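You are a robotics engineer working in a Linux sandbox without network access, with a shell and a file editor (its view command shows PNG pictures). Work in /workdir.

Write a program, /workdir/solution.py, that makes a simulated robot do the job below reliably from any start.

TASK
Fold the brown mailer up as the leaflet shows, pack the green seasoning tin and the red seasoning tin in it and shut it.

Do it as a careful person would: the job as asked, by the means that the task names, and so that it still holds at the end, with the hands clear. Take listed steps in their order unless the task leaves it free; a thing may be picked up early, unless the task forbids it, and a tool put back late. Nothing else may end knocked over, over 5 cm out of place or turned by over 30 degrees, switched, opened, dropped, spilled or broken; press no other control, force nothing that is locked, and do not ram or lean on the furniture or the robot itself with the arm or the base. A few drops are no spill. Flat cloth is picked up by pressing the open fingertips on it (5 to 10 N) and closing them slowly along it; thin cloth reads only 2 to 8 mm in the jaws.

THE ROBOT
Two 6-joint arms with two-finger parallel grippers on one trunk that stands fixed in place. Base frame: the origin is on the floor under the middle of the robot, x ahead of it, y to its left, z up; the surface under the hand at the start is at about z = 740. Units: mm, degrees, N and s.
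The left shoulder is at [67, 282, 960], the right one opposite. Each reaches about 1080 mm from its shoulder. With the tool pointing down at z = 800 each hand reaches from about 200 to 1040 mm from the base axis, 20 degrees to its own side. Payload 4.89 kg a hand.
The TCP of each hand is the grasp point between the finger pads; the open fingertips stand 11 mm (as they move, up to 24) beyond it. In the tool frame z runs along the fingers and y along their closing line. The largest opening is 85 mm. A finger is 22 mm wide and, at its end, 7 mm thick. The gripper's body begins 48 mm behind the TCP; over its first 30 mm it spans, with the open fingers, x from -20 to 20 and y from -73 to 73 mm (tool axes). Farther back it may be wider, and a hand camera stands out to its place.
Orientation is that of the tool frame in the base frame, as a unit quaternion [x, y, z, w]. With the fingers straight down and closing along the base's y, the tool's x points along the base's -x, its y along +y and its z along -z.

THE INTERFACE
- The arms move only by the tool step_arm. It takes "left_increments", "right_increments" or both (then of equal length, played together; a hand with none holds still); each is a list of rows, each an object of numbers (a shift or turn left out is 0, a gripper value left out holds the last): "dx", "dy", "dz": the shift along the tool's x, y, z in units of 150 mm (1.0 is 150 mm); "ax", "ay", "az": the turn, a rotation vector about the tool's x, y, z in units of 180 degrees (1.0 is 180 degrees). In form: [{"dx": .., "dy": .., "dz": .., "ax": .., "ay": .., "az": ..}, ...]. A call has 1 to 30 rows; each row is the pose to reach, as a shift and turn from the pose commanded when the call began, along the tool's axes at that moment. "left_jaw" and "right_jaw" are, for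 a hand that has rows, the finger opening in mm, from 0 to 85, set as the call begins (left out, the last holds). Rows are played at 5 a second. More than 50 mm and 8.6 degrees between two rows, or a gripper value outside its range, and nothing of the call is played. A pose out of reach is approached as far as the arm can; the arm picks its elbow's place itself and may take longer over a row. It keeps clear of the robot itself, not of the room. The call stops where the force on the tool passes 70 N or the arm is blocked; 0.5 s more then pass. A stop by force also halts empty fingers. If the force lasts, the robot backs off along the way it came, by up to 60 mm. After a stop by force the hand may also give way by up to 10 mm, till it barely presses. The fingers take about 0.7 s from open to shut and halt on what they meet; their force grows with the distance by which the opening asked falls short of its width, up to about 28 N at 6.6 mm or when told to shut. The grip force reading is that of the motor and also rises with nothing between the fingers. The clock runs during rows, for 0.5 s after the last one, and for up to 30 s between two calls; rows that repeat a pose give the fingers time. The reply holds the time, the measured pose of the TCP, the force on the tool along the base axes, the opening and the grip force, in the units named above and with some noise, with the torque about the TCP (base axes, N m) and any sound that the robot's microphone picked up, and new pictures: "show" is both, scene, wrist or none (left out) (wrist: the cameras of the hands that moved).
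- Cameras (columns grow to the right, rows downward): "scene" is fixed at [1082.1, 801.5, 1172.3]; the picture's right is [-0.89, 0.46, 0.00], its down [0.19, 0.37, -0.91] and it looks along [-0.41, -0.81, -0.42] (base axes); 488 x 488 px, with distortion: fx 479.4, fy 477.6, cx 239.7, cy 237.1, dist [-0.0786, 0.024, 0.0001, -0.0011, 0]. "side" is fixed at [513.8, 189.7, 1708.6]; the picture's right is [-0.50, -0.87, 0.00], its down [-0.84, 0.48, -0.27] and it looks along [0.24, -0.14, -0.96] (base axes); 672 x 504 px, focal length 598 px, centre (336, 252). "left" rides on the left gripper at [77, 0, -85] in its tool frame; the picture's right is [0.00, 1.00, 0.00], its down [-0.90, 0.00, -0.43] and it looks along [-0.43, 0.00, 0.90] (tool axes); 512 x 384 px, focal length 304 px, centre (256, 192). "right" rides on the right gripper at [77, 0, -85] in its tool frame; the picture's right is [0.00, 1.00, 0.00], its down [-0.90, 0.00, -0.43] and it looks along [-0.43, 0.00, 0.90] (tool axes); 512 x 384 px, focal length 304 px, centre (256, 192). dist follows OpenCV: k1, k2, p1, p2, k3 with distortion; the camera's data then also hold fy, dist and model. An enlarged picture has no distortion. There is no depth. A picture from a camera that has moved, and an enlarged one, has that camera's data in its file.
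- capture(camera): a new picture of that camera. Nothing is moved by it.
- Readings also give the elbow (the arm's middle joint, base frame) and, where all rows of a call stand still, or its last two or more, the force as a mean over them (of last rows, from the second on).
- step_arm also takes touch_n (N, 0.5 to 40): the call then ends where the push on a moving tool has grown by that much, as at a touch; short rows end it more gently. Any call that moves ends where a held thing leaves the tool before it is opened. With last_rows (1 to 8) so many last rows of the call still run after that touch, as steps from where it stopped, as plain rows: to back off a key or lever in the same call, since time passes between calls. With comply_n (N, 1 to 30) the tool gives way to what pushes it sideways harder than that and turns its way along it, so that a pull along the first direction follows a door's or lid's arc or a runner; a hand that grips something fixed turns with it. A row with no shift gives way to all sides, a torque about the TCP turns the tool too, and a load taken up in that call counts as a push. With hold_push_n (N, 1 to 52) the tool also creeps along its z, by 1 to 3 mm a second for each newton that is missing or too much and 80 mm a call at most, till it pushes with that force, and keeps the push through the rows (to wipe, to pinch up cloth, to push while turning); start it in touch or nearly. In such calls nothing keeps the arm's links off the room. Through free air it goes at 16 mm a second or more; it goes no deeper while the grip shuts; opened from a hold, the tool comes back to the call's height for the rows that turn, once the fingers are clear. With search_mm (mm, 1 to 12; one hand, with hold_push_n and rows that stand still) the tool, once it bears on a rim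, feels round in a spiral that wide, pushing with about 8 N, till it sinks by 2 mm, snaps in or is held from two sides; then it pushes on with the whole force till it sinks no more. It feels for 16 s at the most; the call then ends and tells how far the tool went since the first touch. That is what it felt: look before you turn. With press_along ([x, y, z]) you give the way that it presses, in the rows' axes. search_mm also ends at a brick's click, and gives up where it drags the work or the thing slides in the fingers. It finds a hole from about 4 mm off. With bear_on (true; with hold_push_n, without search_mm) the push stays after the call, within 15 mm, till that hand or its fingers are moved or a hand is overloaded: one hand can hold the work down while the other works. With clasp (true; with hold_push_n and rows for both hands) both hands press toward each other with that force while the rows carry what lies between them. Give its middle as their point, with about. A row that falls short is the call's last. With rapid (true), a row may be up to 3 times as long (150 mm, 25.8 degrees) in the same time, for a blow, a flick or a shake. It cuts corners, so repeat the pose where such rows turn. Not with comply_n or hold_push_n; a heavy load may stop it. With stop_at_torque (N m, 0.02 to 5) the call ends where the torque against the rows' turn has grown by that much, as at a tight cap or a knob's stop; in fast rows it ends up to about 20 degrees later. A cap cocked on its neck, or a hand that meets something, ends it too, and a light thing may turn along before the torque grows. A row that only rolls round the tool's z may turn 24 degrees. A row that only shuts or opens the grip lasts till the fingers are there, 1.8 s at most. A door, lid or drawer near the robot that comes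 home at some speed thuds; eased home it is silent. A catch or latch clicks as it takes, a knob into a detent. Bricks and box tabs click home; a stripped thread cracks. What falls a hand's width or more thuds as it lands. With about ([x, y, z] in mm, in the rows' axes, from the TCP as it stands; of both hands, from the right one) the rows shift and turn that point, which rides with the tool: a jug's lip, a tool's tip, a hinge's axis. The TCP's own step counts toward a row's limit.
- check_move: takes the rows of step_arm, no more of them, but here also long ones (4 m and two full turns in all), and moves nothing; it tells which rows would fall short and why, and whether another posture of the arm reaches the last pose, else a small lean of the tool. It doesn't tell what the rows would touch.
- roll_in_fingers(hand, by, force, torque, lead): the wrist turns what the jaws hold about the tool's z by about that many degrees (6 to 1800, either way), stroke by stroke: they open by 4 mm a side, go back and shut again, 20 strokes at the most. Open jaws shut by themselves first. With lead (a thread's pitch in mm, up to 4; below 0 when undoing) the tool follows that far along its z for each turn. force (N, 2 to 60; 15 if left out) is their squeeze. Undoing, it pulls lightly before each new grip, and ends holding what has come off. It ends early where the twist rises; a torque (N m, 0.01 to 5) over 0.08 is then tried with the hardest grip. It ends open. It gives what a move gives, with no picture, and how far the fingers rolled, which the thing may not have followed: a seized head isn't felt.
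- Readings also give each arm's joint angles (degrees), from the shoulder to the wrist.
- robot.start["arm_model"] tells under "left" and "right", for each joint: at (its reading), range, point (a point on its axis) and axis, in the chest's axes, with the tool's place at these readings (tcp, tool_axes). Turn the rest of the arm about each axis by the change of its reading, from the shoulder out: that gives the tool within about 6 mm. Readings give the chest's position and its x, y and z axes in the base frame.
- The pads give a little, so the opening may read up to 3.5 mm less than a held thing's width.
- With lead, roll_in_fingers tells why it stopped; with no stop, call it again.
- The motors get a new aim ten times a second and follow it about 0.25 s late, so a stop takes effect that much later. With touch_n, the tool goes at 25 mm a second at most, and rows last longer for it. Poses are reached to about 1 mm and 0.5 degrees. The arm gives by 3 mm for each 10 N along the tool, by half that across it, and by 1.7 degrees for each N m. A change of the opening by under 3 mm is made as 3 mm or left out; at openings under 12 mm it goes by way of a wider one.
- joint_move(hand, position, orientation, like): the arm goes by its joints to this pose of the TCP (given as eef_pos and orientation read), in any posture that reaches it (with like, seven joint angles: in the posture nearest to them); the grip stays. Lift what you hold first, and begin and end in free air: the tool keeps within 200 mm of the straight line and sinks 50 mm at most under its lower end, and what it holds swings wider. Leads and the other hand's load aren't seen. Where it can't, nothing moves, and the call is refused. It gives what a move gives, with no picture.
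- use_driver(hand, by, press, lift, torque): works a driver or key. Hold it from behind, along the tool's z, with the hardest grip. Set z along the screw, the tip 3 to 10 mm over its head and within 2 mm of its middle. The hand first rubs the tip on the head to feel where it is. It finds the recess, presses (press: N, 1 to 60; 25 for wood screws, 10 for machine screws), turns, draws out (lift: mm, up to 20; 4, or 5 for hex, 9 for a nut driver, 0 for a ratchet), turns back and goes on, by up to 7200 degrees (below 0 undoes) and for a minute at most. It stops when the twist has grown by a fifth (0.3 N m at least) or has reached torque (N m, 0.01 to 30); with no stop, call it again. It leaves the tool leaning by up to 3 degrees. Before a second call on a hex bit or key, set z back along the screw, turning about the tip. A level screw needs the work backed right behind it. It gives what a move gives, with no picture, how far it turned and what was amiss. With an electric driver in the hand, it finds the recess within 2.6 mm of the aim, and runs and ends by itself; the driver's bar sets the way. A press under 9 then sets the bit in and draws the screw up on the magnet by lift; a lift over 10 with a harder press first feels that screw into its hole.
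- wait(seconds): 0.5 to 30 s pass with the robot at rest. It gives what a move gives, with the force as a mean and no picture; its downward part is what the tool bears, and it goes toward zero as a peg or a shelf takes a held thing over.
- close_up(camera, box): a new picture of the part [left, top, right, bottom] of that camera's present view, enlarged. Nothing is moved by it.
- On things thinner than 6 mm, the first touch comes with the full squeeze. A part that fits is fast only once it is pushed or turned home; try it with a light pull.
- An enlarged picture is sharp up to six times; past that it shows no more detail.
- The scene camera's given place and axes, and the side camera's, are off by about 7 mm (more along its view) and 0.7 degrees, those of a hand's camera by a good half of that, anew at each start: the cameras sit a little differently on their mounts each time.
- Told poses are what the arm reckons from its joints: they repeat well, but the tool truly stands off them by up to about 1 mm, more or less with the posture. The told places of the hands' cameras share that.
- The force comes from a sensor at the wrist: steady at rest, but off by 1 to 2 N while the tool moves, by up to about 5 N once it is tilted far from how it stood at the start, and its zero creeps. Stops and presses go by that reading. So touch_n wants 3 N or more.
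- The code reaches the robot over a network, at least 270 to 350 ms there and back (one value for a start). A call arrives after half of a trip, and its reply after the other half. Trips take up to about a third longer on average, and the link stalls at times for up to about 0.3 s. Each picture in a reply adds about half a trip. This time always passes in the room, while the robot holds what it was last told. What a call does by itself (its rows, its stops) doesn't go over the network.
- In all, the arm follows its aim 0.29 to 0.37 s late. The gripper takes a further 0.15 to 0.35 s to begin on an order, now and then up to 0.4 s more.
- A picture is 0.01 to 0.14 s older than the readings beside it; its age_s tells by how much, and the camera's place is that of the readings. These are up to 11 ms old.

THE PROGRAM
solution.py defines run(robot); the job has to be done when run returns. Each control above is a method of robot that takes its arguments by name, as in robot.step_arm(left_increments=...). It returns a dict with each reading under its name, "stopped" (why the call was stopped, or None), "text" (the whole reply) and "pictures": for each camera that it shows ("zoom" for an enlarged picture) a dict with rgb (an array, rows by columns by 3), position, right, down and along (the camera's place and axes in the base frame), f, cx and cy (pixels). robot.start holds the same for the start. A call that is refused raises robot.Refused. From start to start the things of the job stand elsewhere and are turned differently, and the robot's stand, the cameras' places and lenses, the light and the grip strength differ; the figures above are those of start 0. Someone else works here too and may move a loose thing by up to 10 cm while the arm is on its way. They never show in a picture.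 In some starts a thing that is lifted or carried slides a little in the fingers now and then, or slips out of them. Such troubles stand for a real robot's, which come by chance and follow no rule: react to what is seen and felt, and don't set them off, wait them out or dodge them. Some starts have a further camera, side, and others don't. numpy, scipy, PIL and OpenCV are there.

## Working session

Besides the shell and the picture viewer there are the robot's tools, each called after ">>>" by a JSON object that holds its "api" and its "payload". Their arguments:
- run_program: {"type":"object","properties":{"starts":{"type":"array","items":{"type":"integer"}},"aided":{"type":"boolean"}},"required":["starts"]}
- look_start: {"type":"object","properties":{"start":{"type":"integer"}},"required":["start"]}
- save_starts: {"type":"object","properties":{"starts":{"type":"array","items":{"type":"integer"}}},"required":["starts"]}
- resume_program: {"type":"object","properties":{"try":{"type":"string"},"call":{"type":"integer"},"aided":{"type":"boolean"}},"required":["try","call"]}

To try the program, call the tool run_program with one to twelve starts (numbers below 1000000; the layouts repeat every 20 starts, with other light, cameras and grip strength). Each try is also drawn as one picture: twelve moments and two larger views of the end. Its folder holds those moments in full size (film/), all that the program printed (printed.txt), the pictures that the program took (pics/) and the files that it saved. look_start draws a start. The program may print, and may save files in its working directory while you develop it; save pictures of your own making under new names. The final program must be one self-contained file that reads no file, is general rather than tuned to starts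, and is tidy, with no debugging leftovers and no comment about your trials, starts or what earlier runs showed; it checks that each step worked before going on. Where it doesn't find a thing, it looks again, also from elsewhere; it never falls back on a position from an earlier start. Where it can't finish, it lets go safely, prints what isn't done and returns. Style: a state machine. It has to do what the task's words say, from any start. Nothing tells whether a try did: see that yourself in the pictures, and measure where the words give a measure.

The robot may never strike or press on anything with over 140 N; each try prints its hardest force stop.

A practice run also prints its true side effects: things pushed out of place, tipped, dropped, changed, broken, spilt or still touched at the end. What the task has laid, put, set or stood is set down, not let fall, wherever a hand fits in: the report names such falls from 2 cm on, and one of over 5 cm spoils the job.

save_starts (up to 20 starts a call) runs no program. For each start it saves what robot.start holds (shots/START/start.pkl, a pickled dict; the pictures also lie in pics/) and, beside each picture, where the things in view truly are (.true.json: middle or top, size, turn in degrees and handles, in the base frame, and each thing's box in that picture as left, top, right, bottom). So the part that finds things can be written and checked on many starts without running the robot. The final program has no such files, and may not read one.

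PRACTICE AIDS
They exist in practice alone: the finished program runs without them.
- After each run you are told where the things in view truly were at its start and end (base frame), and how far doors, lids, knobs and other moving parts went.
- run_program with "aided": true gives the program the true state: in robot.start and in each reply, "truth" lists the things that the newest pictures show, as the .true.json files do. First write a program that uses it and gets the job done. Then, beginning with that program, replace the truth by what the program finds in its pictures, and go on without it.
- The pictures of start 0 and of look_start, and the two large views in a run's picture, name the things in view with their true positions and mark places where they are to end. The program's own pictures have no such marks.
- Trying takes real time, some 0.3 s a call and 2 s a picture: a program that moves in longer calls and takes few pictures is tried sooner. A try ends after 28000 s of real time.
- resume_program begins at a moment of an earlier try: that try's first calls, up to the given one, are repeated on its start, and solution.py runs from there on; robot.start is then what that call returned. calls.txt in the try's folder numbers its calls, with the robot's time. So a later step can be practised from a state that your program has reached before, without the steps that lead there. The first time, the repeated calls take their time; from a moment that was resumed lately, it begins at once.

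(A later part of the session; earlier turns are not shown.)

```bash
cd /workdir && cat src/h_job.py
```

```text
# ---------------------------------------------------------------- the job

COLOURS = ("green", "red")


class Job:
    """The state machine. A state does its step, checks it, and raises Trouble if it has to be tried again."""

    TRIES = 4

    def __init__(self, robot):
        self.rig = Rig(robot)
        self.eyes = Eyes(self.rig)
        self.planner = self.table = self.box = self.board = self.home = self.parking = self.stations = None
        self.folds, self.locked, self.tins, self.packed = {}, [], {}, {}
        self.holding = None
        self.states = [
            ("survey the table", self.survey),
            ("move the board aside", self.park_board),
            ("calibrate the cameras on the blank", self.calibrate),
            ("crease the front wall", lambda: self.crease("crease front", "front")),
            ("crease the tuck flap", lambda: self.crease("crease tuck", "tuck")),
            ("fold the back wall up", self.fold_back),
            ("fold the front wall up", self.fold_front)]
        for which in ("first", "second"):
            self.states += [
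                (f"fold the {which} back ear in", lambda which=which: self.fold_ear(which + " ears", 1)),
                (f"fold the {which} front ear in", lambda which=which: self.fold_ear(which + " ears", -1)),
                (f"crease the {which} side", lambda which=which: self.crease(which + " side", "side")),
                (f"roll the {which} side over", lambda which=which: self.roll_side(which + " side"))]
        self.states += [
            ("fold one wing in", lambda: self.fold_wing("second wing")),
            ("fold the other wing in", lambda: self.fold_wing("first wing")),
            ("fold the tuck flap", self.fold_tuck),
            ("pack the green tin", lambda: self.pack("green")),
            ("pack the red tin", lambda: self.pack("red")),
            ("shut the lid", self.shut),
            ("put the board back", self.return_board)]

    def run(self):
        state, tries = 0, 0
        while state < len(self.states):
            name, action = self.states[state]
            try:
                action()
                print("done:", name)
                state, tries = state + 1, 0
            except Trouble as trouble:
                print(f"trouble ({name}): {trouble}")
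                tries += 1
                self.calm_down()
                if tries == self.TRIES:
                    self.give_up(state)
                    break
        self.clear_hands()

    def calm_down(self):
        """After trouble, free a hand that is pushing on something."""
        for hand in HANDS:
            force = self.rig.force(hand)
            if hand not in self.rig.busy and np.linalg.norm(force) > 12:
                self.rig.move(hand, shift(12 * unit(force)) @ self.rig.aim[hand])
                self.rig.aim[hand] = self.rig.pose(hand)

    def give_up(self, state):
        undone = [name for name, _ in self.states[state:]]
        if self.home is not None and len(undone) > 1:
            try:
                self.return_board()
                undone.pop()
            except Trouble as trouble:
                print("trouble (put the board back):", trouble)
        print("NOT DONE:", "; ".join(undone))

    def clear_hands(self):
        try:
            self.release()
            for hand in HANDS:
                self.rig.rest(hand, self.blocks())
        except Trouble as trouble:
            print("NOT DONE: take the hands away:", trouble)

    # ------------------------------------------------ what is where

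    def blocks(self, mailer=True, board=True):
        blocks = list(self.planner.blocks) if self.planner else []
        if mailer and self.box is not None:
            blocks += panel_blocks(self.box, self.folds)
        if board and self.board is not None:
            blocks.append(board_block(self.board))
        return blocks

    def see_mailer(self, hands=HANDS, loose=(), side=0, coming=None):
        """Look at the mailer; the folds named in `loose` may be far from what is expected."""
        wish = self.box[:3, :3] @ vec(0.2 * side, -0.4, 1)
        picture = self.eyes.look(hands, place(self.box, outline_of(self.folds)), wish, self.blocks(), coming)
        return self.measure_mailer(picture, loose)

    def measure_mailer(self, picture, loose=()):
        """Returns how far the mailer is from where it was thought to be."""
        before = self.box
        self.box, self.folds = self.eyes.mailer(picture, self.box, self.folds, loose)
        far, turned = gap(before, self.box)
        return far + 2 * turned

    def see_board(self, hands=HANDS):
        picture = self.eyes.look(hands, place(lying(self.board), BOARD_OUTLINE * 1.5), Z, self.blocks())
        self.board = self.eyes.board(picture, self.board)
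        return picture

    def fold(self, name):
        return self.folds.get(name, 0.0)

    def survey(self):
        self.table, leaflet, blank, self.board = self.eyes.layout()
        self.planner = Planner(self.rig.arms, self.table, leaflet)
        self.box = lying(blank)
        self.see_mailer()
        self.see_board()
        self.parking, self.stations = self.planner.plan(spot_of(self.box), self.board)

    def calibrate(self):
        """Both cameras look at the blank from all sides, which tells how they sit on their mounts."""
        self.bring_mailer("crease front")
        pictures = []
        for hand, bearing in itertools.product(HANDS, (0, 90, 180, 270)):
            points = place(self.box, outline_of(self.folds))
            pictures.append(self.eyes.look([hand], points, vec(cos(bearing), sin(bearing), 1.8), self.blocks()))
            if self.measure_mailer(pictures[-1]) > 25:
                raise Trouble("the blank was moved")
        self.box = self.eyes.calibrate(pictures, self.box)

    # ------------------------------------------------ moving things over the table

    def next_leg(self, way, grips, opening, blocks, longest):
        """The hand and the grip that take a thing farthest along a way, and that part of the way."""
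        lengths = np.cumsum(np.linalg.norm(np.diff(way, axis=0, prepend=way[:1]) * (1, 1, 3), axis=1))
        way, best = way[:max(2, np.searchsorted(lengths, longest))], None
        for hand, grip in itertools.product(HANDS, grips):
            poses = np.concatenate([lying(way[:1]) @ grip @ shift(0, 0, -90), lying(way) @ grip])
            room, joints, _, _ = self.planner.reach(hand, poses, blocks, opening)
            count = np.cumprod((room > 8) & (abs(np.diff(joints[:, 5], prepend=joints[0, 5])) < 90)).sum() - 1
            merit = count + min(room[:count + 1].min(), 40) / 50 if count > 1 else 0
            if merit and (best is None or merit > best[0]):
                best = (merit, hand, grip, way[:count])
        if best is None:
            raise Trouble("neither hand can move the thing on")
        return best[1:]

    def drag(self, hand, grip, opening, leg, gains, force, moved):
        """Press on a thing and draw it along; the fingers slip on it, so they go farther by the gains."""
        rig, slip = self.rig, (np.asarray(gains) - 1) * (leg - leg[0])
        poses = lying(leg + slip - slip[-1] / 2) @ grip
        rig.transfer(hand, shift(95 * Z) @ poses[0], self.blocks(), jaw=opening)
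        if moved(hand):
            return False
        rig.ease(hand, shift(10 * Z) @ poses[0])
        if not rig.touch(hand, 18, force=4):
            raise Trouble("the fingers met nothing to drag")
        poses[:, 2, 3] = rig.aim[hand][2, 3]
        stop = rig.push(hand, np.concatenate([[rig.aim[hand]] * 3, poses[1:]]), force, -Z, step=15, angle=3)
        rig.move(hand, shift(95 * Z) @ rig.aim[hand])
        rig.aim[hand] = rig.pose(hand)
        if stop:
            raise Trouble(f"the drag was stopped: {stop}")
        return True

    def move_board(self, goal):
        self.release()
        for _ in range(8):
            if np.linalg.norm(self.board[:2] - goal[:2]) < 12 and abs(wrap(2 * (self.board[2] - goal[2]))) < 14:
                return
            blocks = self.blocks(board=False)
            way = self.planner.slide(BOARD_OUTLINE, self.board, vec(*goal[:2], self.board[2] + wrap(2 * (goal[2] - self.board[2])) / 2), blocks)
            if way is None:
                raise Trouble("there is no free way for the board")
            hand, grip, leg = self.next_leg(way, [BOARD_PRESS, HALF_TURN @ BOARD_PRESS], 70, blocks, 700)

            def moved(hand):
                before, self.board = self.board, self.eyes.board(self.eyes.capture(hand), self.board)
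                return np.linalg.norm((self.board - before) * (1, 1, 1.5)) > 7

            if self.drag(hand, grip, 70, leg, 1.0, 12, moved):
                self.home = leg[0] if self.home is None else self.home
                self.board = leg[-1]
                self.see_board([hand])
        raise Trouble("the board does not get to its place")

    def park_board(self):
        self.move_board(self.parking)

    def return_board(self):
        self.release()
        self.see_board()
        self.move_board(self.home)

    def carry(self, hand, grip, leg):
        """Take the box along by a finished side wall."""
        side = 1 if grip[0, 3] < 0 else -1
        self.hold("wall", hand, side, bear=False)
        self.rig.rest(other(hand), self.blocks())
        self.rig.unload(hand)
        self.rig.go(hand, shift(2 * Z) @ lying(leg[1:]) @ inverse(self.box) @ self.rig.aim[hand], step=15, angle=4)
        self.box = lying(leg[-1])
        self.rig.bear(hand, HOLDS["wall"].force)

    def bring_mailer(self, name):
        """Move the mailer to the spot of a stage, unless the stage has room enough where it is."""
        goal, hand, side, planned = self.stations[name]
        gains = vec(1.25, 1.25, 1.7)
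        for _ in range(16):
            here = spot_of(self.box)
            margin = min(self.planner.margin(STAGES[name], hand, side, here[None])[0],
                         self.planner.off_board(STAGES[name], side, here[None], self.board)[0])
            off = np.linalg.norm(vec(*(here - goal)[:2], 3 * wrap(here[2] - goal[2])))
            if off < 9 or off < (45 if self.locked else 22) and margin > min(planned - 10, 12):
                return
            blocks = self.blocks(mailer=False)
            way = self.planner.slide(outline_of(self.folds), here, goal, blocks)
            if way is None:
                raise Trouble("there is no free way for the mailer")
            if self.locked:
                self.carry(*self.next_leg(way, [sided(WALL_GRIP, -wall) for wall in self.locked], 20, blocks, 900))
                continue
            self.release()
            flat = self.fold("back") < 30
            grips = [FLOOR_PRESS] + ([turn(Z, angle) @ FLOOR_PRESS for angle in (90, 180, 270)] if flat else [])
            mover, grip, leg = self.next_leg(way, grips, 80, blocks, 230 if flat else 130)
            if self.drag(mover, grip, 80, circling(leg), gains, 15,
                         lambda hand: self.measure_mailer(self.eyes.capture(hand)) > 12):
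                self.box = lying(leg[-1])
                self.see_mailer([mover])
                asked, went = leg[-1] - leg[0], spot_of(self.box) - leg[0]
                if np.linalg.norm(asked[:2]) > 60:
                    gains[:2] = np.clip(gains[0] * (asked[:2] @ asked[:2]) / max(asked[:2] @ went[:2], 1), 1.0, 1.6)
                if abs(asked[2]) > 10:
                    gains[2] = np.clip(gains[2] / max(wrap(went[2]) / asked[2], 0.1), 1.0, 2.4)
        raise Trouble("the mailer does not get to its place")

    # ------------------------------------------------ holding the mailer

    def hold(self, name, hand, side, bear=True):
        """Have a hand hold the mailer, for work on the given side, while the other hand watches."""
        rig, hold = self.rig, HOLDS[name]
        if self.holding == (name, hand, side):
            if bear and rig.force(hand)[2] < 0.6 * hold.force:
                rig.bear(hand, hold.force)
            return
        self.release()
        for _ in range(4):
            entry, pose = self.box @ sided([hold.entry, hold.pose], side)
            rig.transfer(hand, entry, self.blocks(), jaw=hold.opening)
            rig.busy.add(hand)
            try:
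                moved = self.see_mailer([other(hand)], side=side, coming=rig.balls_at(hand, [entry, pose]))
            finally:
                rig.busy.discard(hand)
            if moved < 12:
                break
        else:
            raise Trouble("the mailer does not stay in one place")
        self.holding = (name, hand, side)
        rig.busy.add(hand)
        try:
            rig.ease(hand, self.box @ sided([hold.entry, hold.near], side))
            if name == "wall":
                rig.go(hand, [self.box @ sided(WALL_GRIP, side)] * 6, jaw=0)
                met = 6 < rig.opening(hand) < 13
            else:
                met = rig.touch(hand, 18) and abs(rig.pose(hand)[2, 3] - (self.box @ hold.pose)[2, 3]) < 5
            if not met:
                raise Trouble(f"the {hand} hand missed its hold")
            if bear:
                rig.bear(hand, hold.force)
        except Trouble:
            self.release()
            raise
        self.measure_mailer(self.eyes.capture(other(hand)))

    def release(self):
        if self.holding:
            (name, hand, side), rig = self.holding, self.rig
            rig.rest(other(hand), self.blocks())
            self.holding = None
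            rig.busy.discard(hand)
            rig.unload(hand)
            if name == "wall":
                rig.go(hand, [self.box @ sided(HOLDS[name].pose, side)] * 4, jaw=HOLDS[name].opening)
            rig.go(hand, self.box @ sided([HOLDS[name].near, HOLDS[name].entry], side), step=25)

    def prepare(self, name):
        """Get a stage ready. Returns the working hand, its side, and a function that places its ways."""
        _, hand, side, _ = self.stations[name]
        self.bring_mailer(name)
        self.hold(STAGES[name].hold_name, other(hand), side)
        self.bring_mailer(name)
        self.hold(STAGES[name].hold_name, other(hand), side)
        return hand, side, lambda poses: self.box @ sided(poses, side)

    # ------------------------------------------------ folding

    def crease(self, stage, name):
        """Catch a free edge of the flat card and push it up, so that it stays off the table."""
        rig, edge = self.rig, EDGES[name]
        hand, side, at = self.prepare(stage)
        if name == "side" and not self.locked:
            self.straighten_walls(hand, side, at)
        if self.edge_height(name, side) < 9:
            rig.transfer(hand, at(edge.at(0, 8, 40)), self.blocks(), jaw=20)
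            rig.go(hand, at(edge.at(0, 8, 6)))
            if not rig.touch(hand, 14):
                raise Trouble("the fingers did not find the table")
            height = rig.pose(hand)[2, 3] - tip_reach(20) - TABLE + 0.7
            rig.go(hand, [at(edge.at(0, 7, height))] * 2)
            inward = -self.box[:3, :3] @ (edge.out * (side, 1, 1))
            rig.push(hand, [rig.aim[hand]] * 7, edge.force, inward)
            angles = list(np.linspace(0, edge.angle, int(edge.angle * edge.length / 171) + 1)[1:]) + [edge.angle]
            rig.push(hand, at([edge.at(angle) for angle in angles]) @ inverse(at(edge.at(0))) @ rig.aim[hand], edge.force, inward)
            rig.go(hand, at([edge.at(edge.angle, 8), edge.at(0, 12, 0.7 * edge.length * sin(edge.angle))]), step=8)
            rig.go_by(hand, 30 * Z)
            self.folds.update({("inner", side): 22} if name == "side" else {name: 17})
            self.see_mailer([hand], [("inner", side), ("top", side)] if name == "side" else [name], side)
        if self.edge_height(name, side) < 9:
            raise Trouble("the edge still lies on the table")

    def edge_height(self, name, side):
        edge = EDGES[name]
        tip = (edge.hinge + edge.out * edge.length) * (side, 1, 0)
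        return place(panel_poses(self.folds)[("inner", side) if name == "side" else name], tip)[2]

    def overfold(self, hand, at, end):
        """Creases spring back, so a wall is held well past upright for a while."""
        self.rig.go(hand, at([on_wall(end, angle) for angle in list(np.linspace(82, 156, 8)) + [156, 156]]), step=12)
        self.rig.wait(14)
        self.rig.go(hand, at([on_wall(end, angle) for angle in np.linspace(150, 72, 7)] + [on_wall(end, 72, 12)]), step=12)

    def fold_back(self):
        rig = self.rig
        hand, side, at = self.prepare("back")
        if self.fold("back") < 50:
            rig.transfer(hand, shift(25 * Z) @ at(UNDER_LID[0]), self.blocks(), jaw=20)
            rig.go(hand, at(UNDER_LID[:2]))
            rig.go(hand, at(UNDER_LID[2:]), step=5)
            self.folds["back"] = 68
            rig.go(hand, at(LID_OVER), step=20)
            rig.go(hand, at(LID_OVER[-2:2:-1] + [on_wall(1, 58, 45)]), step=25)
        else:
            rig.transfer(hand, at(on_wall(1, 58, 45)), self.blocks(), jaw=20)
        rig.go(hand, at(on_wall(1, 62, 8)))
        self.overfold(hand, at, 1)
        rig.go(hand, at(on_wall(1, 72, 35)))
        self.folds.update({"back": 90, ("back ear", 1): -15, ("back ear", -1): -15})
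        self.see_mailer([hand], ["back", "lid", "tuck", ("back ear", 1), ("back ear", -1)], side)
        if self.fold("back") < 82:
            raise Trouble("the back wall does not stay upright")

    def fold_front(self):
        rig = self.rig
        hand, side, at = self.prepare("front")
        if self.fold("front") < 45:
            rig.transfer(hand, shift(25 * Z) @ at(UNDER_FRONT[0]), self.blocks(), jaw=20)
            rig.go(hand, at(UNDER_FRONT[:2]))
            rig.go(hand, at(UNDER_FRONT[2:]), step=5)
            rig.go(hand, at([on_wall(-1, angle) for angle in (50, 60, 72)]))
        else:
            rig.transfer(hand, shift(40 * Z) @ at(on_wall(-1, 62, 25)), self.blocks(), jaw=20)
            rig.go(hand, at(on_wall(-1, 62, 25)))
        self.overfold(hand, at, -1)
        rig.go_by(hand, 60 * Z)
        self.folds.update({"front": 90, ("front ear", 1): -15, ("front ear", -1): -15})
        self.see_mailer([hand], ["front", ("front ear", 1), ("front ear", -1)], side)
        if self.fold("front") < 82:
            raise Trouble("the front wall does not stay upright")

    def fold_ear(self, stage, end):
        rig = self.rig
        hand, side, at = self.prepare(stage)
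        wall, ear = ("back", ("back ear", side)) if end > 0 else ("front", ("front ear", side))
        entry, *way = ear_way(end, np.clip(self.fold(wall) - 2, 80, 92))
        rig.transfer(hand, at(entry), self.blocks(), jaw=0)
        rig.go(hand, at(way[0]))
        rig.go(hand, at(way[1:] + way[-1:]), step=12, angle=7)
        rig.wait(12)
        rig.go(hand, at(way[-2:5:-1] + [shift(15, 0, 60) @ way[6]]), step=15)
        self.folds[ear] = 90
        self.see_mailer([hand], [ear], side)
        if self.fold(ear) < 75:
            raise Trouble("the ear does not stay in")

    def straighten_walls(self, hand, side, at):
        """The side wall only fits over the ears if the front and back walls stand upright."""
        rig = self.rig
        if self.fold("front") < 87:
            way = [flank((55, y, 40), Y, 0, 15) for y in (-85, -52)]
            rig.transfer(hand, shift(60 * Z) @ at(way[0]), self.blocks(), jaw=0)
            rig.go(hand, at([way[0], way[1], way[1], way[0]]), step=8)
            rig.go_by(hand, 60 * Z)
        if self.fold("back") < 87:
            up = vec(cos(35) * sin(45), sin(35) * sin(45), cos(45))
            way = [tool((78, y, 35), -up, np.cross(np.cross(up, Z), -up)) for y in (90, 63)]
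            rig.transfer(hand, at(shift(80, 5, 20) @ way[0]), self.blocks(), jaw=0)
            rig.go(hand, at(way[0]))
            rig.go(hand, at([way[1], way[1], way[0]]), step=8)
            rig.go(hand, at(shift(80, 5, 20) @ way[0]))
        if min(self.fold("front"), self.fold("back")) < 87:
            self.see_mailer([hand], ["front", "back"], side)

    def squeeze_side(self, hand, at):
        """Pinch the double wall shut, which brings its tabs over the slots. Tells whether it did.

        The tabs may jam on the floor on their way; lifting in the grip frees them.
        """
        rig = self.rig
        for _ in range(3):
            rig.go(hand, [at(SQUEEZE)] * 6, jaw=7)
            if rig.opening(hand) > 12:
                rig.go(hand, [at(shift(10 * Z) @ SQUEEZE)] * 4, step=2)
            if rig.opening(hand) < 12:
                rig.move(hand, at(SQUEEZE), step=2)
                return True
            rig.go(hand, [rig.aim[hand]] * 3 + [at(SQUEEZE)], step=4, jaw=28)
        return False

    def roll_side(self, stage):
        """Raise the side flap, roll it over the ears, and press its tabs into the floor's slots."""
        rig = self.rig
        hand, side, at = self.prepare(stage)
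        chain = [(name, side) for name in ("outer", "top", "inner")]
        if self.fold(chain[0]) < 30:
            rig.transfer(hand, shift(30 * Z) @ at(SIDE_UP[0]), self.blocks(), jaw=20)
            rig.go(hand, at(SIDE_UP[0]))
            rig.go(hand, at(SIDE_UP[1:6]), step=5)
            rig.go(hand, at(SIDE_UP[6:]), step=12)
            steps = ROLL
        else:
            rig.transfer(hand, at(shift(70, 0, 50) @ ROLL[3][0]), self.blocks(), jaw=ROLL[3][1])
            rig.go(hand, at(shift(70, 0, 8) @ ROLL[3][0]))
            steps = ROLL[3:]
        for pose, opening in steps:
            rig.go(hand, [at(pose)] * 2, step=8, angle=7, jaw=opening)
        squeezed = self.squeeze_side(hand, at)
        if squeezed:
            rig.push(hand, [rig.aim[hand]] * 16, 48, -Z)
            rig.push(hand, [rig.aim[hand]] * 12, 30, -Z, jaw=20)
        rig.go(hand, rig.aim[hand] @ shift(0, 0, -110))
        rig.aim[hand] = rig.pose(hand)
        self.folds.update(zip(chain, (90, 93, 86) if squeezed else (89, 76, 95)))
        self.see_mailer([hand], chain, side)
        if not squeezed or abs(self.fold(chain[0]) - 90) > 8 or abs(sum(map(self.fold, chain)) - 270) > 12:
            raise Trouble("the side wall is not locked")
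        self.locked.append(side)

    def fold_wing(self, stage):
        rig = self.rig
        hand, side, at = self.prepare(stage)
        entry, *way = wing_way(self.fold("back") + self.fold("lid") - 90)
        rig.transfer(hand, at(entry), self.blocks(), jaw=0)
        rig.go(hand, at(way[0]))
        rig.go(hand, at(way[1:] + way[-1:]), step=12, angle=7)
        rig.wait(12)
        rig.go(hand, at(way[-2:3:-1] + [shift(15, -50, 30) @ way[4]]), step=15)
        self.folds["wing", side] = 98
        self.see_mailer([hand], [("wing", side), "lid"], side)
        if self.fold(("wing", side)) < 90:
            raise Trouble("the wing does not stay in")

    def fold_tuck(self):
        rig = self.rig
        hand, side, at = self.prepare("tuck")
        lid, tuck = self.fold("back") + self.fold("lid") - 90, self.fold("tuck")
        rig.transfer(hand, at(on_tuck(lid, tuck, 30) @ shift(0, 0, -55)), self.blocks(), jaw=40)
        rig.go(hand, at(on_tuck(lid, tuck, 30)), step=15)
        rig.go(hand, [at(on_tuck(lid, tuck))] * 6, jaw=0)
        if rig.opening(hand) > 1.5:
            rig.go(hand, at([on_tuck(*step) for step in TUCK_OVER if step[1] > tuck + 10]), step=12, angle=5)
            rig.wait(12)
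            rig.go(hand, at([on_tuck(-40, 110), on_tuck(-25, 80)]), step=12, angle=5)
            self.folds.update({"lid": -18, "tuck": 69})
        rig.jaw(hand, 40, rows=3)
        rig.go(hand, rig.aim[hand] @ shift(0, 0, -70))
        self.see_mailer([hand], ["lid", "tuck"], side)
        if self.fold("tuck") < 60:
            raise Trouble("the tuck flap does not stay folded")

    # ------------------------------------------------ packing and shutting

    def see_tin(self, colour, hands):
        if colour not in self.tins:
            self.tins[colour] = lying(self.board, TABLE + BOARD[2])
        points = place(self.tins[colour], BOARD_OUTLINE * (1.6, 1.2, 1))
        self.tins[colour] = self.eyes.tin(self.eyes.look(hands, points, Z, self.blocks()), colour, self.tins[colour], self.board)

    def pick(self, colour, hand):
        """Take a tin by its long sides."""
        rig = self.rig
        self.see_tin(colour, [hand])
        for _ in range(4):
            tin = self.tins[colour]
            rooms = [self.planner.reach(hand, pose @ TIN_GRIP, self.blocks(board=False), 76)[0] for pose in (tin, tin @ HALF_TURN)]
            rolls = rig.arms[hand].solve([tin @ TIN_GRIP, tin @ HALF_TURN @ TIN_GRIP, self.box @ TIN_GRIP])[0][:, 5]
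            if min(rooms[1], 25) - abs(rolls[1] - rolls[2]) / 20 > min(rooms[0], 25) - abs(rolls[0] - rolls[2]) / 20:
                tin = tin @ HALF_TURN
            rig.transfer(hand, shift(60 * Z) @ tin @ TIN_GRIP, self.blocks(), jaw=76)
            self.tins[colour] = self.eyes.tin(self.eyes.capture(hand), colour, tin, self.board)
            if sum(gap(tin, self.tins[colour])) < 12:
                break
        else:
            raise Trouble("the tin does not stay in one place")
        rig.ease(hand, np.array([shift(30 * Z), np.eye(4)]) @ self.tins[colour] @ TIN_GRIP)
        rig.jaw(hand, 40, rows=6)
        if not TIN[0] - 5 < rig.opening(hand) < TIN[0] + 3:
            rig.jaw(hand, 80)
            rig.go_by(hand, 60 * Z)
            raise Trouble("the fingers missed the tin")
        rig.load[hand] = np.c_[place(inverse(TIN_GRIP), [(x, y, 12) for x in (-15, 15) for y in (-34, 0, 34)]), [17] * 6]

    def pack(self, colour):
        rig = self.rig
        _, hand, _, _ = self.stations["pack"]
        self.bring_mailer("pack")
        self.release()
        side = -1 if 1 in self.packed.values() else 1
        way = tin_way(side)
        try:
            self.pick(colour, hand)
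            rig.go_by(hand, 40 * Z, step=15)
            rig.transfer(hand, self.box @ way[0] @ TIN_GRIP, self.blocks(), step=30)
            rig.busy.add(hand)
            self.see_mailer([other(hand)], side=rig.arms[other(hand)].side * self.box[1, 0] * 2, coming=rig.balls_at(hand, self.box @ way @ TIN_GRIP))
            grip = self.eyes.held_tin(self.eyes.capture(hand), colour, TIN_GRIP)
            rig.go(hand, self.box @ way @ grip, step=12, angle=5)
            rig.touch(hand, 12)
            rig.load[hand] = np.zeros((0, 4))
            rig.jaw(hand, 61)
            rig.go(hand, [rig.aim[hand] @ shift(0, 0, -30)] + list(self.box @ np.array([shift(0, -20, 50), shift(0, -70, 100)]) @ TIN_GRIP), step=15)
        finally:
            rig.busy.discard(hand)
        self.packed[colour] = side
        self.see_mailer([hand])

    def shut(self):
        """One fingertip brings the lid down while the other guides the tuck flap behind the front wall."""
        rig = self.rig
        hand, side, at = self.prepare("shut")
        start = shift(6 * Y) @ on_lid(min(self.fold("back") + self.fold("lid") - 96, -10), *LID_DOWN[0][1:])
        rig.transfer(hand, at(start @ shift(0, 0, -45)), self.blocks(), jaw=85)
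        rig.go(hand, at(start), step=15)
        rig.go(hand, at([on_lid(*step) for step in LID_DOWN[1:]]), step=12)
        for step in TUCK_IN + LID_HOME:
            rig.go(hand, [at(on_lid(*step))] * 2, step=6, angle=5, jaw=step[3])
        rig.wait(12)
        rig.go_by(hand, 80 * Z, step=10)
        self.folds.update(SHUT)
        self.see_mailer([hand], ["lid"], side)
        if self.fold("back") + self.fold("lid") < 176:
            raise Trouble("the lid is not shut")


def run(robot):
    Job(robot).run()
```

```bash
cd /workdir && cat src/a_geom.py src/b_arm.py
```

```text
"""Fold a roll-end mailer from its flat blank, pack two tins in it and shut it.

Lengths are in mm, angles in degrees, forces in N, and poses are 4 x 4 matrices.
"""
import itertools

import cv2
import numpy as np
from scipy import ndimage
from scipy.spatial.transform import Rotation

X, Y, Z = np.eye(3)
HANDS = ("left", "right")
SIDES = (1, -1)
TABLE = 740.0


class Trouble(Exception):
    """A step did not work out."""


class NoWay(Trouble):
    """A hand cannot get to a pose without coming too near something."""


# ---------------------------------------------------------------- geometry

def vec(*values):
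    return np.array(values, float)


def unit(v):
    return np.asarray(v, float) / np.linalg.norm(v)


def sin(degrees):
    return np.sin(np.radians(degrees))


def cos(degrees):
    return np.cos(np.radians(degrees))


def wrap(degrees):
    return (degrees + 180.0) % 360.0 - 180.0


def other(hand):
    return "right" if hand == "left" else "left"


def shift(*offset):
    """A pose that only shifts."""
    pose = np.eye(4)
    pose[:3, 3] = offset if len(offset) == 3 else offset[0]
    return pose


def turn(axis, degrees, point=(0.0, 0.0, 0.0)):
    """A pose that turns about an axis through a point."""
    x, y, z = unit(axis)
    cross = np.array([[0, -z, y], [z, 0, -x], [-y, x, 0]])
    pose = np.eye(4)
    pose[:3, :3] += sin(degrees) * cross + (1 - cos(degrees)) * cross @ cross
    pose[:3, 3] = np.asarray(point, float) - pose[:3, :3] @ point
    return pose


def lying(spots, height=TABLE):
    """The pose, or poses, of a thing that lies at (x, y, yaw)."""
    spots = np.asarray(spots, float)
    poses = np.zeros(spots.shape[:-1] + (4, 4)) + shift(0, 0, height)
    c, s = cos(spots[..., 2]), sin(spots[..., 2])
    poses[..., 0, 0], poses[..., 0, 1], poses[..., 1, 0], poses[..., 1, 1] = c, -s, s, c
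    poses[..., :2, 3] = spots[..., :2]
    return poses


def spot_of(pose):
    return vec(pose[0, 3], pose[1, 3], np.degrees(np.arctan2(pose[1, 0], pose[0, 0])))


def gap(a, b):
    """The distance and the angle between two poses."""
    spin = np.clip((np.trace(a[:3, :3].T @ b[:3, :3]) - 1) / 2, -1, 1)
    return np.linalg.norm(a[:3, 3] - b[:3, 3]), np.degrees(np.arccos(spin))


def place(pose, points):
    """Points of a frame, seen from outside. With several poses, one set of points for each."""
    origin = pose[..., :3, 3] if pose.ndim == 2 else pose[..., None, :3, 3]
    return np.asarray(points, float) @ np.swapaxes(pose[..., :3, :3], -1, -2) + origin


def inverse(pose):
    return np.linalg.inv(pose)


def between(a, b, step, angle):
    """Poses that lead evenly from a to b (without a), at most step and angle apart."""
    spin = Rotation.from_matrix(a[:3, :3].T @ b[:3, :3]).as_rotvec()
    span = b[:3, 3] - a[:3, 3]
    count = int(np.ceil(max(np.linalg.norm(span) / step, np.degrees(np.linalg.norm(spin)) / angle, 0.5)))
    poses = []
    for part in np.arange(1, count + 1) / count:
        pose = shift(a[:3, 3] + span * part)
        pose[:3, :3] = a[:3, :3] @ Rotation.from_rotvec(spin * part).as_matrix()
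        poses.append(pose)
    return poses


def block(pose, low, high):
    """An obstacle: the box between two corners in a frame."""
    low, high = np.asarray(low, float), np.asarray(high, float)
    return inverse(pose @ shift((low + high) / 2)), abs(high - low) / 2


def distance(points, blocks):
    """How far each point is from the nearest block."""
    nearest = np.full(points.shape[:-1], 1e6, np.float32)
    flat = points.reshape(-1, 3).astype(np.float32)
    for back, half in blocks:
        over = np.abs(flat @ back[:3, :3].T.astype(np.float32) + back[:3, 3].astype(np.float32))
        over = np.maximum(over - half.astype(np.float32), 0)
        nearest = np.minimum(nearest, np.einsum("ij,ij->i", over, over).reshape(nearest.shape))
    return np.sqrt(nearest)


# ---------------------------------------------------------------- arms and hands

TRUNK = block(np.eye(4), (-150, -560, 0), (150, 560, 920))


def tip_reach(opening):
    """How far the fingertips stand beyond the TCP at this opening."""
    return 24.2 - 57.0 * (0.9949 - np.sqrt(1 - (opening / 114.0 - 0.101) ** 2))


def tool(point, along, camera, opening=0.0, x=0.0, y=0.0):
    """The TCP pose that puts the spot (x, y) of the fingertips' plane at a point.

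    The fingers run in the direction `along`, and the hand's camera lies on the side of `camera`.
    """
    along = unit(along)
    closing = unit(np.cross(along, camera))
    pose = np.eye(4)
    pose[:3, :3] = np.column_stack([np.cross(closing, along), closing, along])
    pose[:3, 3] = np.asarray(point, float) - pose[:3, :3] @ vec(x, y, tip_reach(opening))
    return pose


def hand_balls(opening):
    """Balls (x, y, z, radius) that make up a hand, in its tool frame."""
    tip, half = tip_reach(opening), opening / 2
    pairs = [(0, half + 4, tip - 11, 12), (0, half + 7, tip - 30, 13), (0, half + 21, tip - 51, 15),
             (0, half / 2 + 6, tip - 60, 20), (0, 46 + opening / 7, -60, 18), (0, 16, -74, 28),
             (-40, 10, -99, 24), (80, 10, -96, 25)]
    singles = [(52, 0, -108, 16), (0, 0, -120, 45), (0, 0, -165, 45), (0, 0, -205, 45)]
    return np.array([(x, side * y, z, r) for x, y, z, r in pairs for side in (-1, 1)] + singles, float)


class Arm:
    """Kinematics of one arm in its elbow-up posture."""

    LINK_BALLS = [(0, 0.0, 70), (0, 0.25, 55), (0, 0.5, 55), (0, 0.75, 55), (1, 0.0, 70), (2, 0.0, 62), (2, 0.25, 45),
                  (2, 0.5, 45), (2, 0.75, 45), (3, 0.0, 60), (4, 0.0, 60), (4, 1.0, 60)]

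    def __init__(self, start, hand):
        model = start["arm_model"][hand]
        points = np.array(model["point"]) + start["chest position"]
        normal = vec(*model["axis"][1])
        self.side = 1.0 if hand == "left" else -1.0
        self.base = points[0]
        self.limits = np.delete(np.array(model["range"]), 2, axis=0)
        in_plane = points - np.outer((points - self.base) @ normal, normal)
        self.upper = np.linalg.norm(in_plane[3] - in_plane[1])
        self.fore = np.linalg.norm(in_plane[4] - in_plane[3])
        self.offset = (points[6] - self.base) @ normal
        tcp = vec(*model["tcp"]) + start["chest position"]
        along = np.cross(normal, model["axis"][5]) * self.side
        self.length = (tcp - points[5]) @ along
        self.wrist = (tcp - points[5]) @ vec(*model["axis"][5]) * self.side

    def solve(self, poses):
        """Joint angles (n x 6) for TCP poses, and the room left to the arm's limits (about mm)."""
        poses = np.asarray(poses).reshape(-1, 4, 4)
        along, x_axis = poses[:, :3, 2], poses[:, :3, 0]
        centre = poses[:, :3, 3] - self.length * along - self.base
        radius = np.maximum(np.hypot(centre[:, 0], centre[:, 1]), abs(self.offset) + 1e-6)
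        heading = np.arctan2(centre[:, 1], centre[:, 0]) - np.arcsin(self.offset / radius)
        out = np.stack([np.cos(heading), np.sin(heading), 0 * heading], 1)
        normal = np.cross(Z, out)
        link = np.cross(along, normal)
        link /= np.linalg.norm(link, axis=1, keepdims=True) + 1e-9
        wrist = centre - self.wrist * link
        r, h = (wrist * out).sum(1), wrist[:, 2]
        span = np.hypot(r, h)
        bend = np.arccos(np.clip((span ** 2 - self.upper ** 2 - self.fore ** 2) / (2 * self.upper * self.fore), -1, 1))
        lean = np.arctan2(r, h) - np.arctan2(self.fore * np.sin(bend), self.upper + self.fore * np.cos(bend))
        pitch = np.arctan2(link[:, 2], (link * out).sum(1))
        swing = np.arccos(np.clip(-self.side * (along * normal).sum(1), -1, 1))
        roll = self.side * np.arctan2((np.cross(link, x_axis) * along).sum(1), -(link * x_axis).sum(1))
        joints = np.degrees(np.stack([-self.side * heading, lean, bend, lean + bend + pitch, swing, roll], 1))
        slack = np.minimum(joints - self.limits[:, 0], self.limits[:, 1] - joints)
        slack[:, 2] = self.limits[2, 1] - joints[:, 2]
        slack[:, 4] = 75.0 - abs(joints[:, 4] - 90.0)
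        near = np.minimum(radius - 260.0, centre[:, 0] - 150.0)
        return joints, np.min([2.5 * slack.min(1), self.upper + self.fore - span, near], axis=0)

    def frames(self, joints):
        """TCP poses (n x 4 x 4) and the ends of the links (n x 6 x 3) for joint angles."""
        heading, lean, bend, pitch, swing, roll = np.asarray(joints).reshape(-1, 6).T[:, :, None]
        out = cos(heading) * X - self.side * sin(heading) * Y
        normal = np.cross(Z, out)
        elbow = self.upper * (sin(lean) * out + cos(lean) * Z)
        fore = elbow + self.fore * (sin(lean + bend) * out + cos(lean + bend) * Z)
        link = cos(pitch - lean - bend) * out + sin(pitch - lean - bend) * Z
        aside = self.offset * normal
        centre = fore + aside + self.wrist * link
        along = sin(swing) * np.cross(normal, link) - self.side * cos(swing) * normal
        x_axis = self.side * sin(roll) * np.cross(along, link) - cos(roll) * link
        poses = np.zeros((len(out), 4, 4)) + np.eye(4)
        poses[:, :3] = np.stack([x_axis, np.cross(along, x_axis), along, self.base + centre + self.length * along], 2)
        return poses, np.stack([aside, elbow + aside, elbow, fore, fore + aside, centre], 1) + self.base

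    def balls(self, joints, hand):
        """Centres (n x k x 3) and radii (k) of the balls of the hand and then of the arm."""
        poses, ends = self.frames(joints)
        links = np.stack([ends[:, k] * (1 - part) + ends[:, k + 1] * part for k, part, _ in self.LINK_BALLS], 1)
        return np.concatenate([place(poses, hand[:, :3]), links], 1), np.r_[hand[:, 3], [b[2] for b in self.LINK_BALLS]]


def apart(centres, radii, others, their_radii):
    """The clearance between two sets of balls, for each of the first set's n places."""
    squares = (centres ** 2).sum(-1)[..., None] + (others ** 2).sum(-1)[..., None, :]
    squares = squares - 2 * centres @ np.swapaxes(others, -1, -2)
    return (np.sqrt(np.maximum(squares, 0)) - radii[:, None] - their_radii).min((-1, -2))


class Rig:
    """The two hands: their moves, their readings and their cameras."""

    MARGIN = 28.0

    def __init__(self, robot):
        self.robot = robot
        self.readings = dict(robot.start)
        self.arms = {hand: Arm(robot.start, hand) for hand in HANDS}
        self.aim = {hand: self.pose(hand) for hand in HANDS}
        self.resting = {hand: tool((340, 540 * self.arms[hand].side, 1120), -Z, -X, 85) for hand in HANDS}
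        self.load = {hand: np.zeros((0, 4)) for hand in HANDS}
        self.random = np.random.default_rng(0)
        self.busy = set()
        self.clicks = 0

    def call(self, control, **arguments):
        try:
            reply = getattr(self.robot, control)(**arguments)
        except self.robot.Refused as refusal:
            raise Trouble(f"the robot refused a move ({refusal})")
        self.readings.update(reply)
        self.clicks += sum(line.count("click") for line in reply["text"].splitlines() if line.startswith("heard"))
        return reply

    def pose(self, hand):
        pose = shift(self.readings[hand + "_eef_pos"])
        pose[:3, :3] = Rotation.from_quat(self.readings[hand + "_orientation"]).as_matrix()
        return pose

    def force(self, hand):
        return vec(*self.readings[hand + "_contact_force"])

    def opening(self, hand):
        return float(np.clip(self.readings[hand + "_grip_width"], 0, 85))

    def joints(self, hand):
        return np.delete(self.readings[hand + "_joint angles"], 2)

    def balls(self, hand):
        """The balls of an arm as it stands."""
        centres, radii = self.arms[hand].balls(self.joints(hand), hand_balls(self.opening(hand)))
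        return centres[0], radii

    def wait(self, seconds):
        self.call("wait", seconds=seconds)

    def move(self, hand, poses, step=40.0, angle=8.0, jaw=None, **options):
        """Lead the TCP through poses. Returns why it stopped short, or None."""
        rows = []
        for pose in np.asarray(poses).reshape(-1, 4, 4):
            rows += between(rows[-1] if rows else self.aim[hand], pose, step, angle)
        if jaw is not None:
            options[hand + "_jaw"] = float(jaw)
        for _ in range(len(rows) // 30 + 6):
            part, increments = rows[:30], []
            for change in inverse(self.aim[hand]) @ np.array(part):
                amounts = np.r_[change[:3, 3] / 150, Rotation.from_matrix(change[:3, :3]).as_rotvec() / np.pi]
                increments.append(dict(zip(("dx", "dy", "dz", "ax", "ay", "az"), amounts.tolist())))
            reply = self.call("step_arm", **{hand + "_increments": increments}, **options)
            stop = reply["stopped"] or ("out of reach" if "out of reach" in reply["text"] else None)
            self.aim[hand] = self.pose(hand) if stop or "hold_push_n" in options else part[-1]
            if stop and "left the tool" in stop and not len(self.load[hand]):
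                rows = rows[int(np.argmin([sum(gap(self.aim[hand], row)) for row in part])):]
                rows = between(self.aim[hand], rows[0], step, angle) + rows[1:]
                continue
            rows = rows[30:]
            if stop or not rows:
                return stop
        return stop

    def go(self, hand, poses, **options):
        """A move that has to arrive."""
        stop = self.move(hand, poses, **options)
        if stop:
            raise Trouble(f"the {hand} hand was stopped: {stop}")

    def ease(self, hand, poses, force=12.0):
        """A slow move that has to arrive without meeting anything."""
        self.go(hand, poses, step=10, touch_n=force)

    def go_by(self, hand, offset, **options):
        self.go(hand, shift(offset) @ self.aim[hand], **options)

    def jaw(self, hand, opening, rows=5):
        self.move(hand, [self.aim[hand]] * rows, jaw=opening)

    def touch(self, hand, depth, force=3.5):
        """Feel downward. Tells whether something was met."""
        return self.move(hand, shift(-depth * Z) @ self.aim[hand], step=1.5, touch_n=force) is not None

    def push(self, hand, poses, force, direction, **options):
        """Lead the TCP through poses while it keeps pushing in a direction."""
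        along = (self.aim[hand][:3, :3].T @ direction).tolist()
        return self.move(hand, poses, hold_push_n=force, press_along=along, **options)

    def bear(self, hand, force):
        """Press down, and keep pressing while the other hand works."""
        for _ in range(3):
            self.push(hand, [self.aim[hand]] * 8, force, -Z, bear_on=True)
            if self.force(hand)[2] > 0.7 * force:
                return
        raise Trouble(f"the {hand} hand finds nothing to press on")

    def unload(self, hand):
        """Take a downward push off, and find out where the freed hand is aimed."""
        for _ in range(6):
            if self.force(hand)[2] < 4:
                break
            self.move(hand, [shift(np.clip(self.force(hand)[2] / 3, 2, 10) * Z) @ self.aim[hand]] * 2)
        self.aim[hand] = self.pose(hand)

    def clearance(self, hand, joints, opening, blocks, others=None):
        """How far the arm keeps from the table, the blocks and the other arm at these joint angles."""
        shape = np.vstack([hand_balls(opening), self.load[hand]])
        centres, radii = self.arms[hand].balls(joints, shape)
        free = np.minimum(distance(centres, blocks), centres[..., 2] - TABLE) - radii
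        trunk = distance(centres[:, :len(shape)], [TRUNK]) - shape[:, 3]
        others = self.balls(other(hand)) if others is None else others
        return np.min([free.min(1), trunk.min(1), apart(centres, radii, *others) - 15], axis=0)

    def balls_at(self, hand, poses):
        """The balls of an arm at all of these poses together."""
        centres, radii = self.arms[hand].balls(self.arms[hand].solve(poses)[0], hand_balls(50))
        return centres.reshape(-1, 3), np.tile(radii, len(centres))

    def rest(self, hand, blocks):
        """Take an arm out of the other one's way, unless it is busy."""
        if hand not in self.busy:
            self.fly(hand, self.resting[hand], blocks)

    def detours(self, hand, ends, count=800):
        """Ways (n x 4 sets of joint angles) between two poses by two stops, the shortest first."""
        arm = self.arms[hand]
        joints = arm.solve(ends)[0]
        amount = self.random.uniform(0, 1, (count, 1, 1)) ** 0.7
        amount[0] = 0
        rising = self.random.choice((1.0, 1.0, 0.1), (count, 2, 1))
        aside = self.random.normal(0, 1, (count, 2, 3)) * (170, 170, 50) * (1 - 0.6 * rising)
        away = (self.random.uniform(0, 380, (count, 2, 1)) * Z
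                - self.random.uniform(-30, 130, (count, 2, 1)) * ends[:, :3, 2])
        stops = np.tile(ends, (count, 1, 1, 1))
        stops[..., :3, 3] += amount * (aside + rising * away)
        middle, room = arm.solve(stops)
        ways = np.concatenate([np.tile(joints[0], (count, 1, 1)), middle.reshape(-1, 2, 6),
                               np.tile(joints[1], (count, 1, 1))], 1)
        ways = ways[(room.reshape(-1, 2).min(1) > 5) | (amount.ravel() == 0)]
        return ways[np.argsort(np.linalg.norm(np.diff(ways, axis=1)[..., :3], axis=2).sum(1))]

    def route(self, hand, goal, opening, blocks):
        """A short way to a pose that keeps clear, and by how much it fails to (0 or less)."""
        arm, ends = self.arms[hand], np.array([self.aim[hand], goal])
        joints, room = arm.solve(ends)
        if room[1] < 0:
            raise Trouble(f"a pose is out of the {hand} arm's reach")
        given, parts = self.clearance(hand, joints, opening, blocks), np.linspace(0, 1, 15)[1:, None]
        ways, best = self.detours(hand, ends), (-np.inf, None)
        for ways in np.array_split(ways, len(ways) // 16 + 1) + [None] * 40:
            if ways is None:
                ways = np.tile(best[1], (16, 1, 1))
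                ways[:, 1:3] += self.random.normal(0, 1, (16, 2, 6)) * self.random.uniform(1, 16, (16, 2, 1))
                poses = arm.frames(ways[:, 1:3])[0]
                again, room = arm.solve(poses)
                sound = (room > 5) & (abs(again - ways[:, 1:3].reshape(-1, 6)).max(1) < 1)
                ways = np.vstack([ways[sound.reshape(-1, 2).all(1)], [best[1]]])
            dense = (ways[:, :-1, None] * (1 - parts) + ways[:, 1:, None] * parts).reshape(-1, 6)
            off = np.linalg.norm(arm.frames(dense)[0][:, None, :3, 3] - ends[:, :3, 3], axis=2)
            wanted = np.minimum(self.MARGIN, (given - 2 + 0.25 * off).min(1))
            spare = (self.clearance(hand, dense, opening, blocks) - wanted).reshape(len(ways), -1).min(1)
            if spare.max() >= 0:
                return ways[np.argmax(spare >= 0)], 0.0
            best = max(best, (spare.max(), ways[spare.argmax()]), key=lambda entry: entry[0])
        return best[::-1]

    def transfer(self, hand, goal, blocks, **options):
        """Go to a pose near the work, which the other arm leaves first."""
        self.rest(other(hand), blocks)
        self.fly(hand, goal, blocks, **options)

    def fly(self, hand, goal, blocks, jaw=None, step=45.0):
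        """Go to a pose through free air."""
        if sum(gap(goal, self.aim[hand])) < 2 and jaw is None:
            return
        way, spare = self.route(hand, goal, max(self.opening(hand), jaw or 0), blocks)
        if spare < -15:
            raise NoWay(f"the {hand} hand finds no clear way")
        poses = []
        for a, b in zip(way[:-1], way[1:]):
            count = int(np.ceil(max(abs(b - a)[:3].max() / 4, abs(b - a).max() / 6)))
            poses += list(self.arms[hand].frames(np.linspace(a, b, count + 1))[0][1:])
        self.go(hand, poses[:-1] + [goal, goal], step=step, jaw=jaw)
        if gap(self.pose(hand), goal)[0] > 1.0:
            self.aim[hand] = self.pose(hand)
            self.go(hand, [goal, goal])
```

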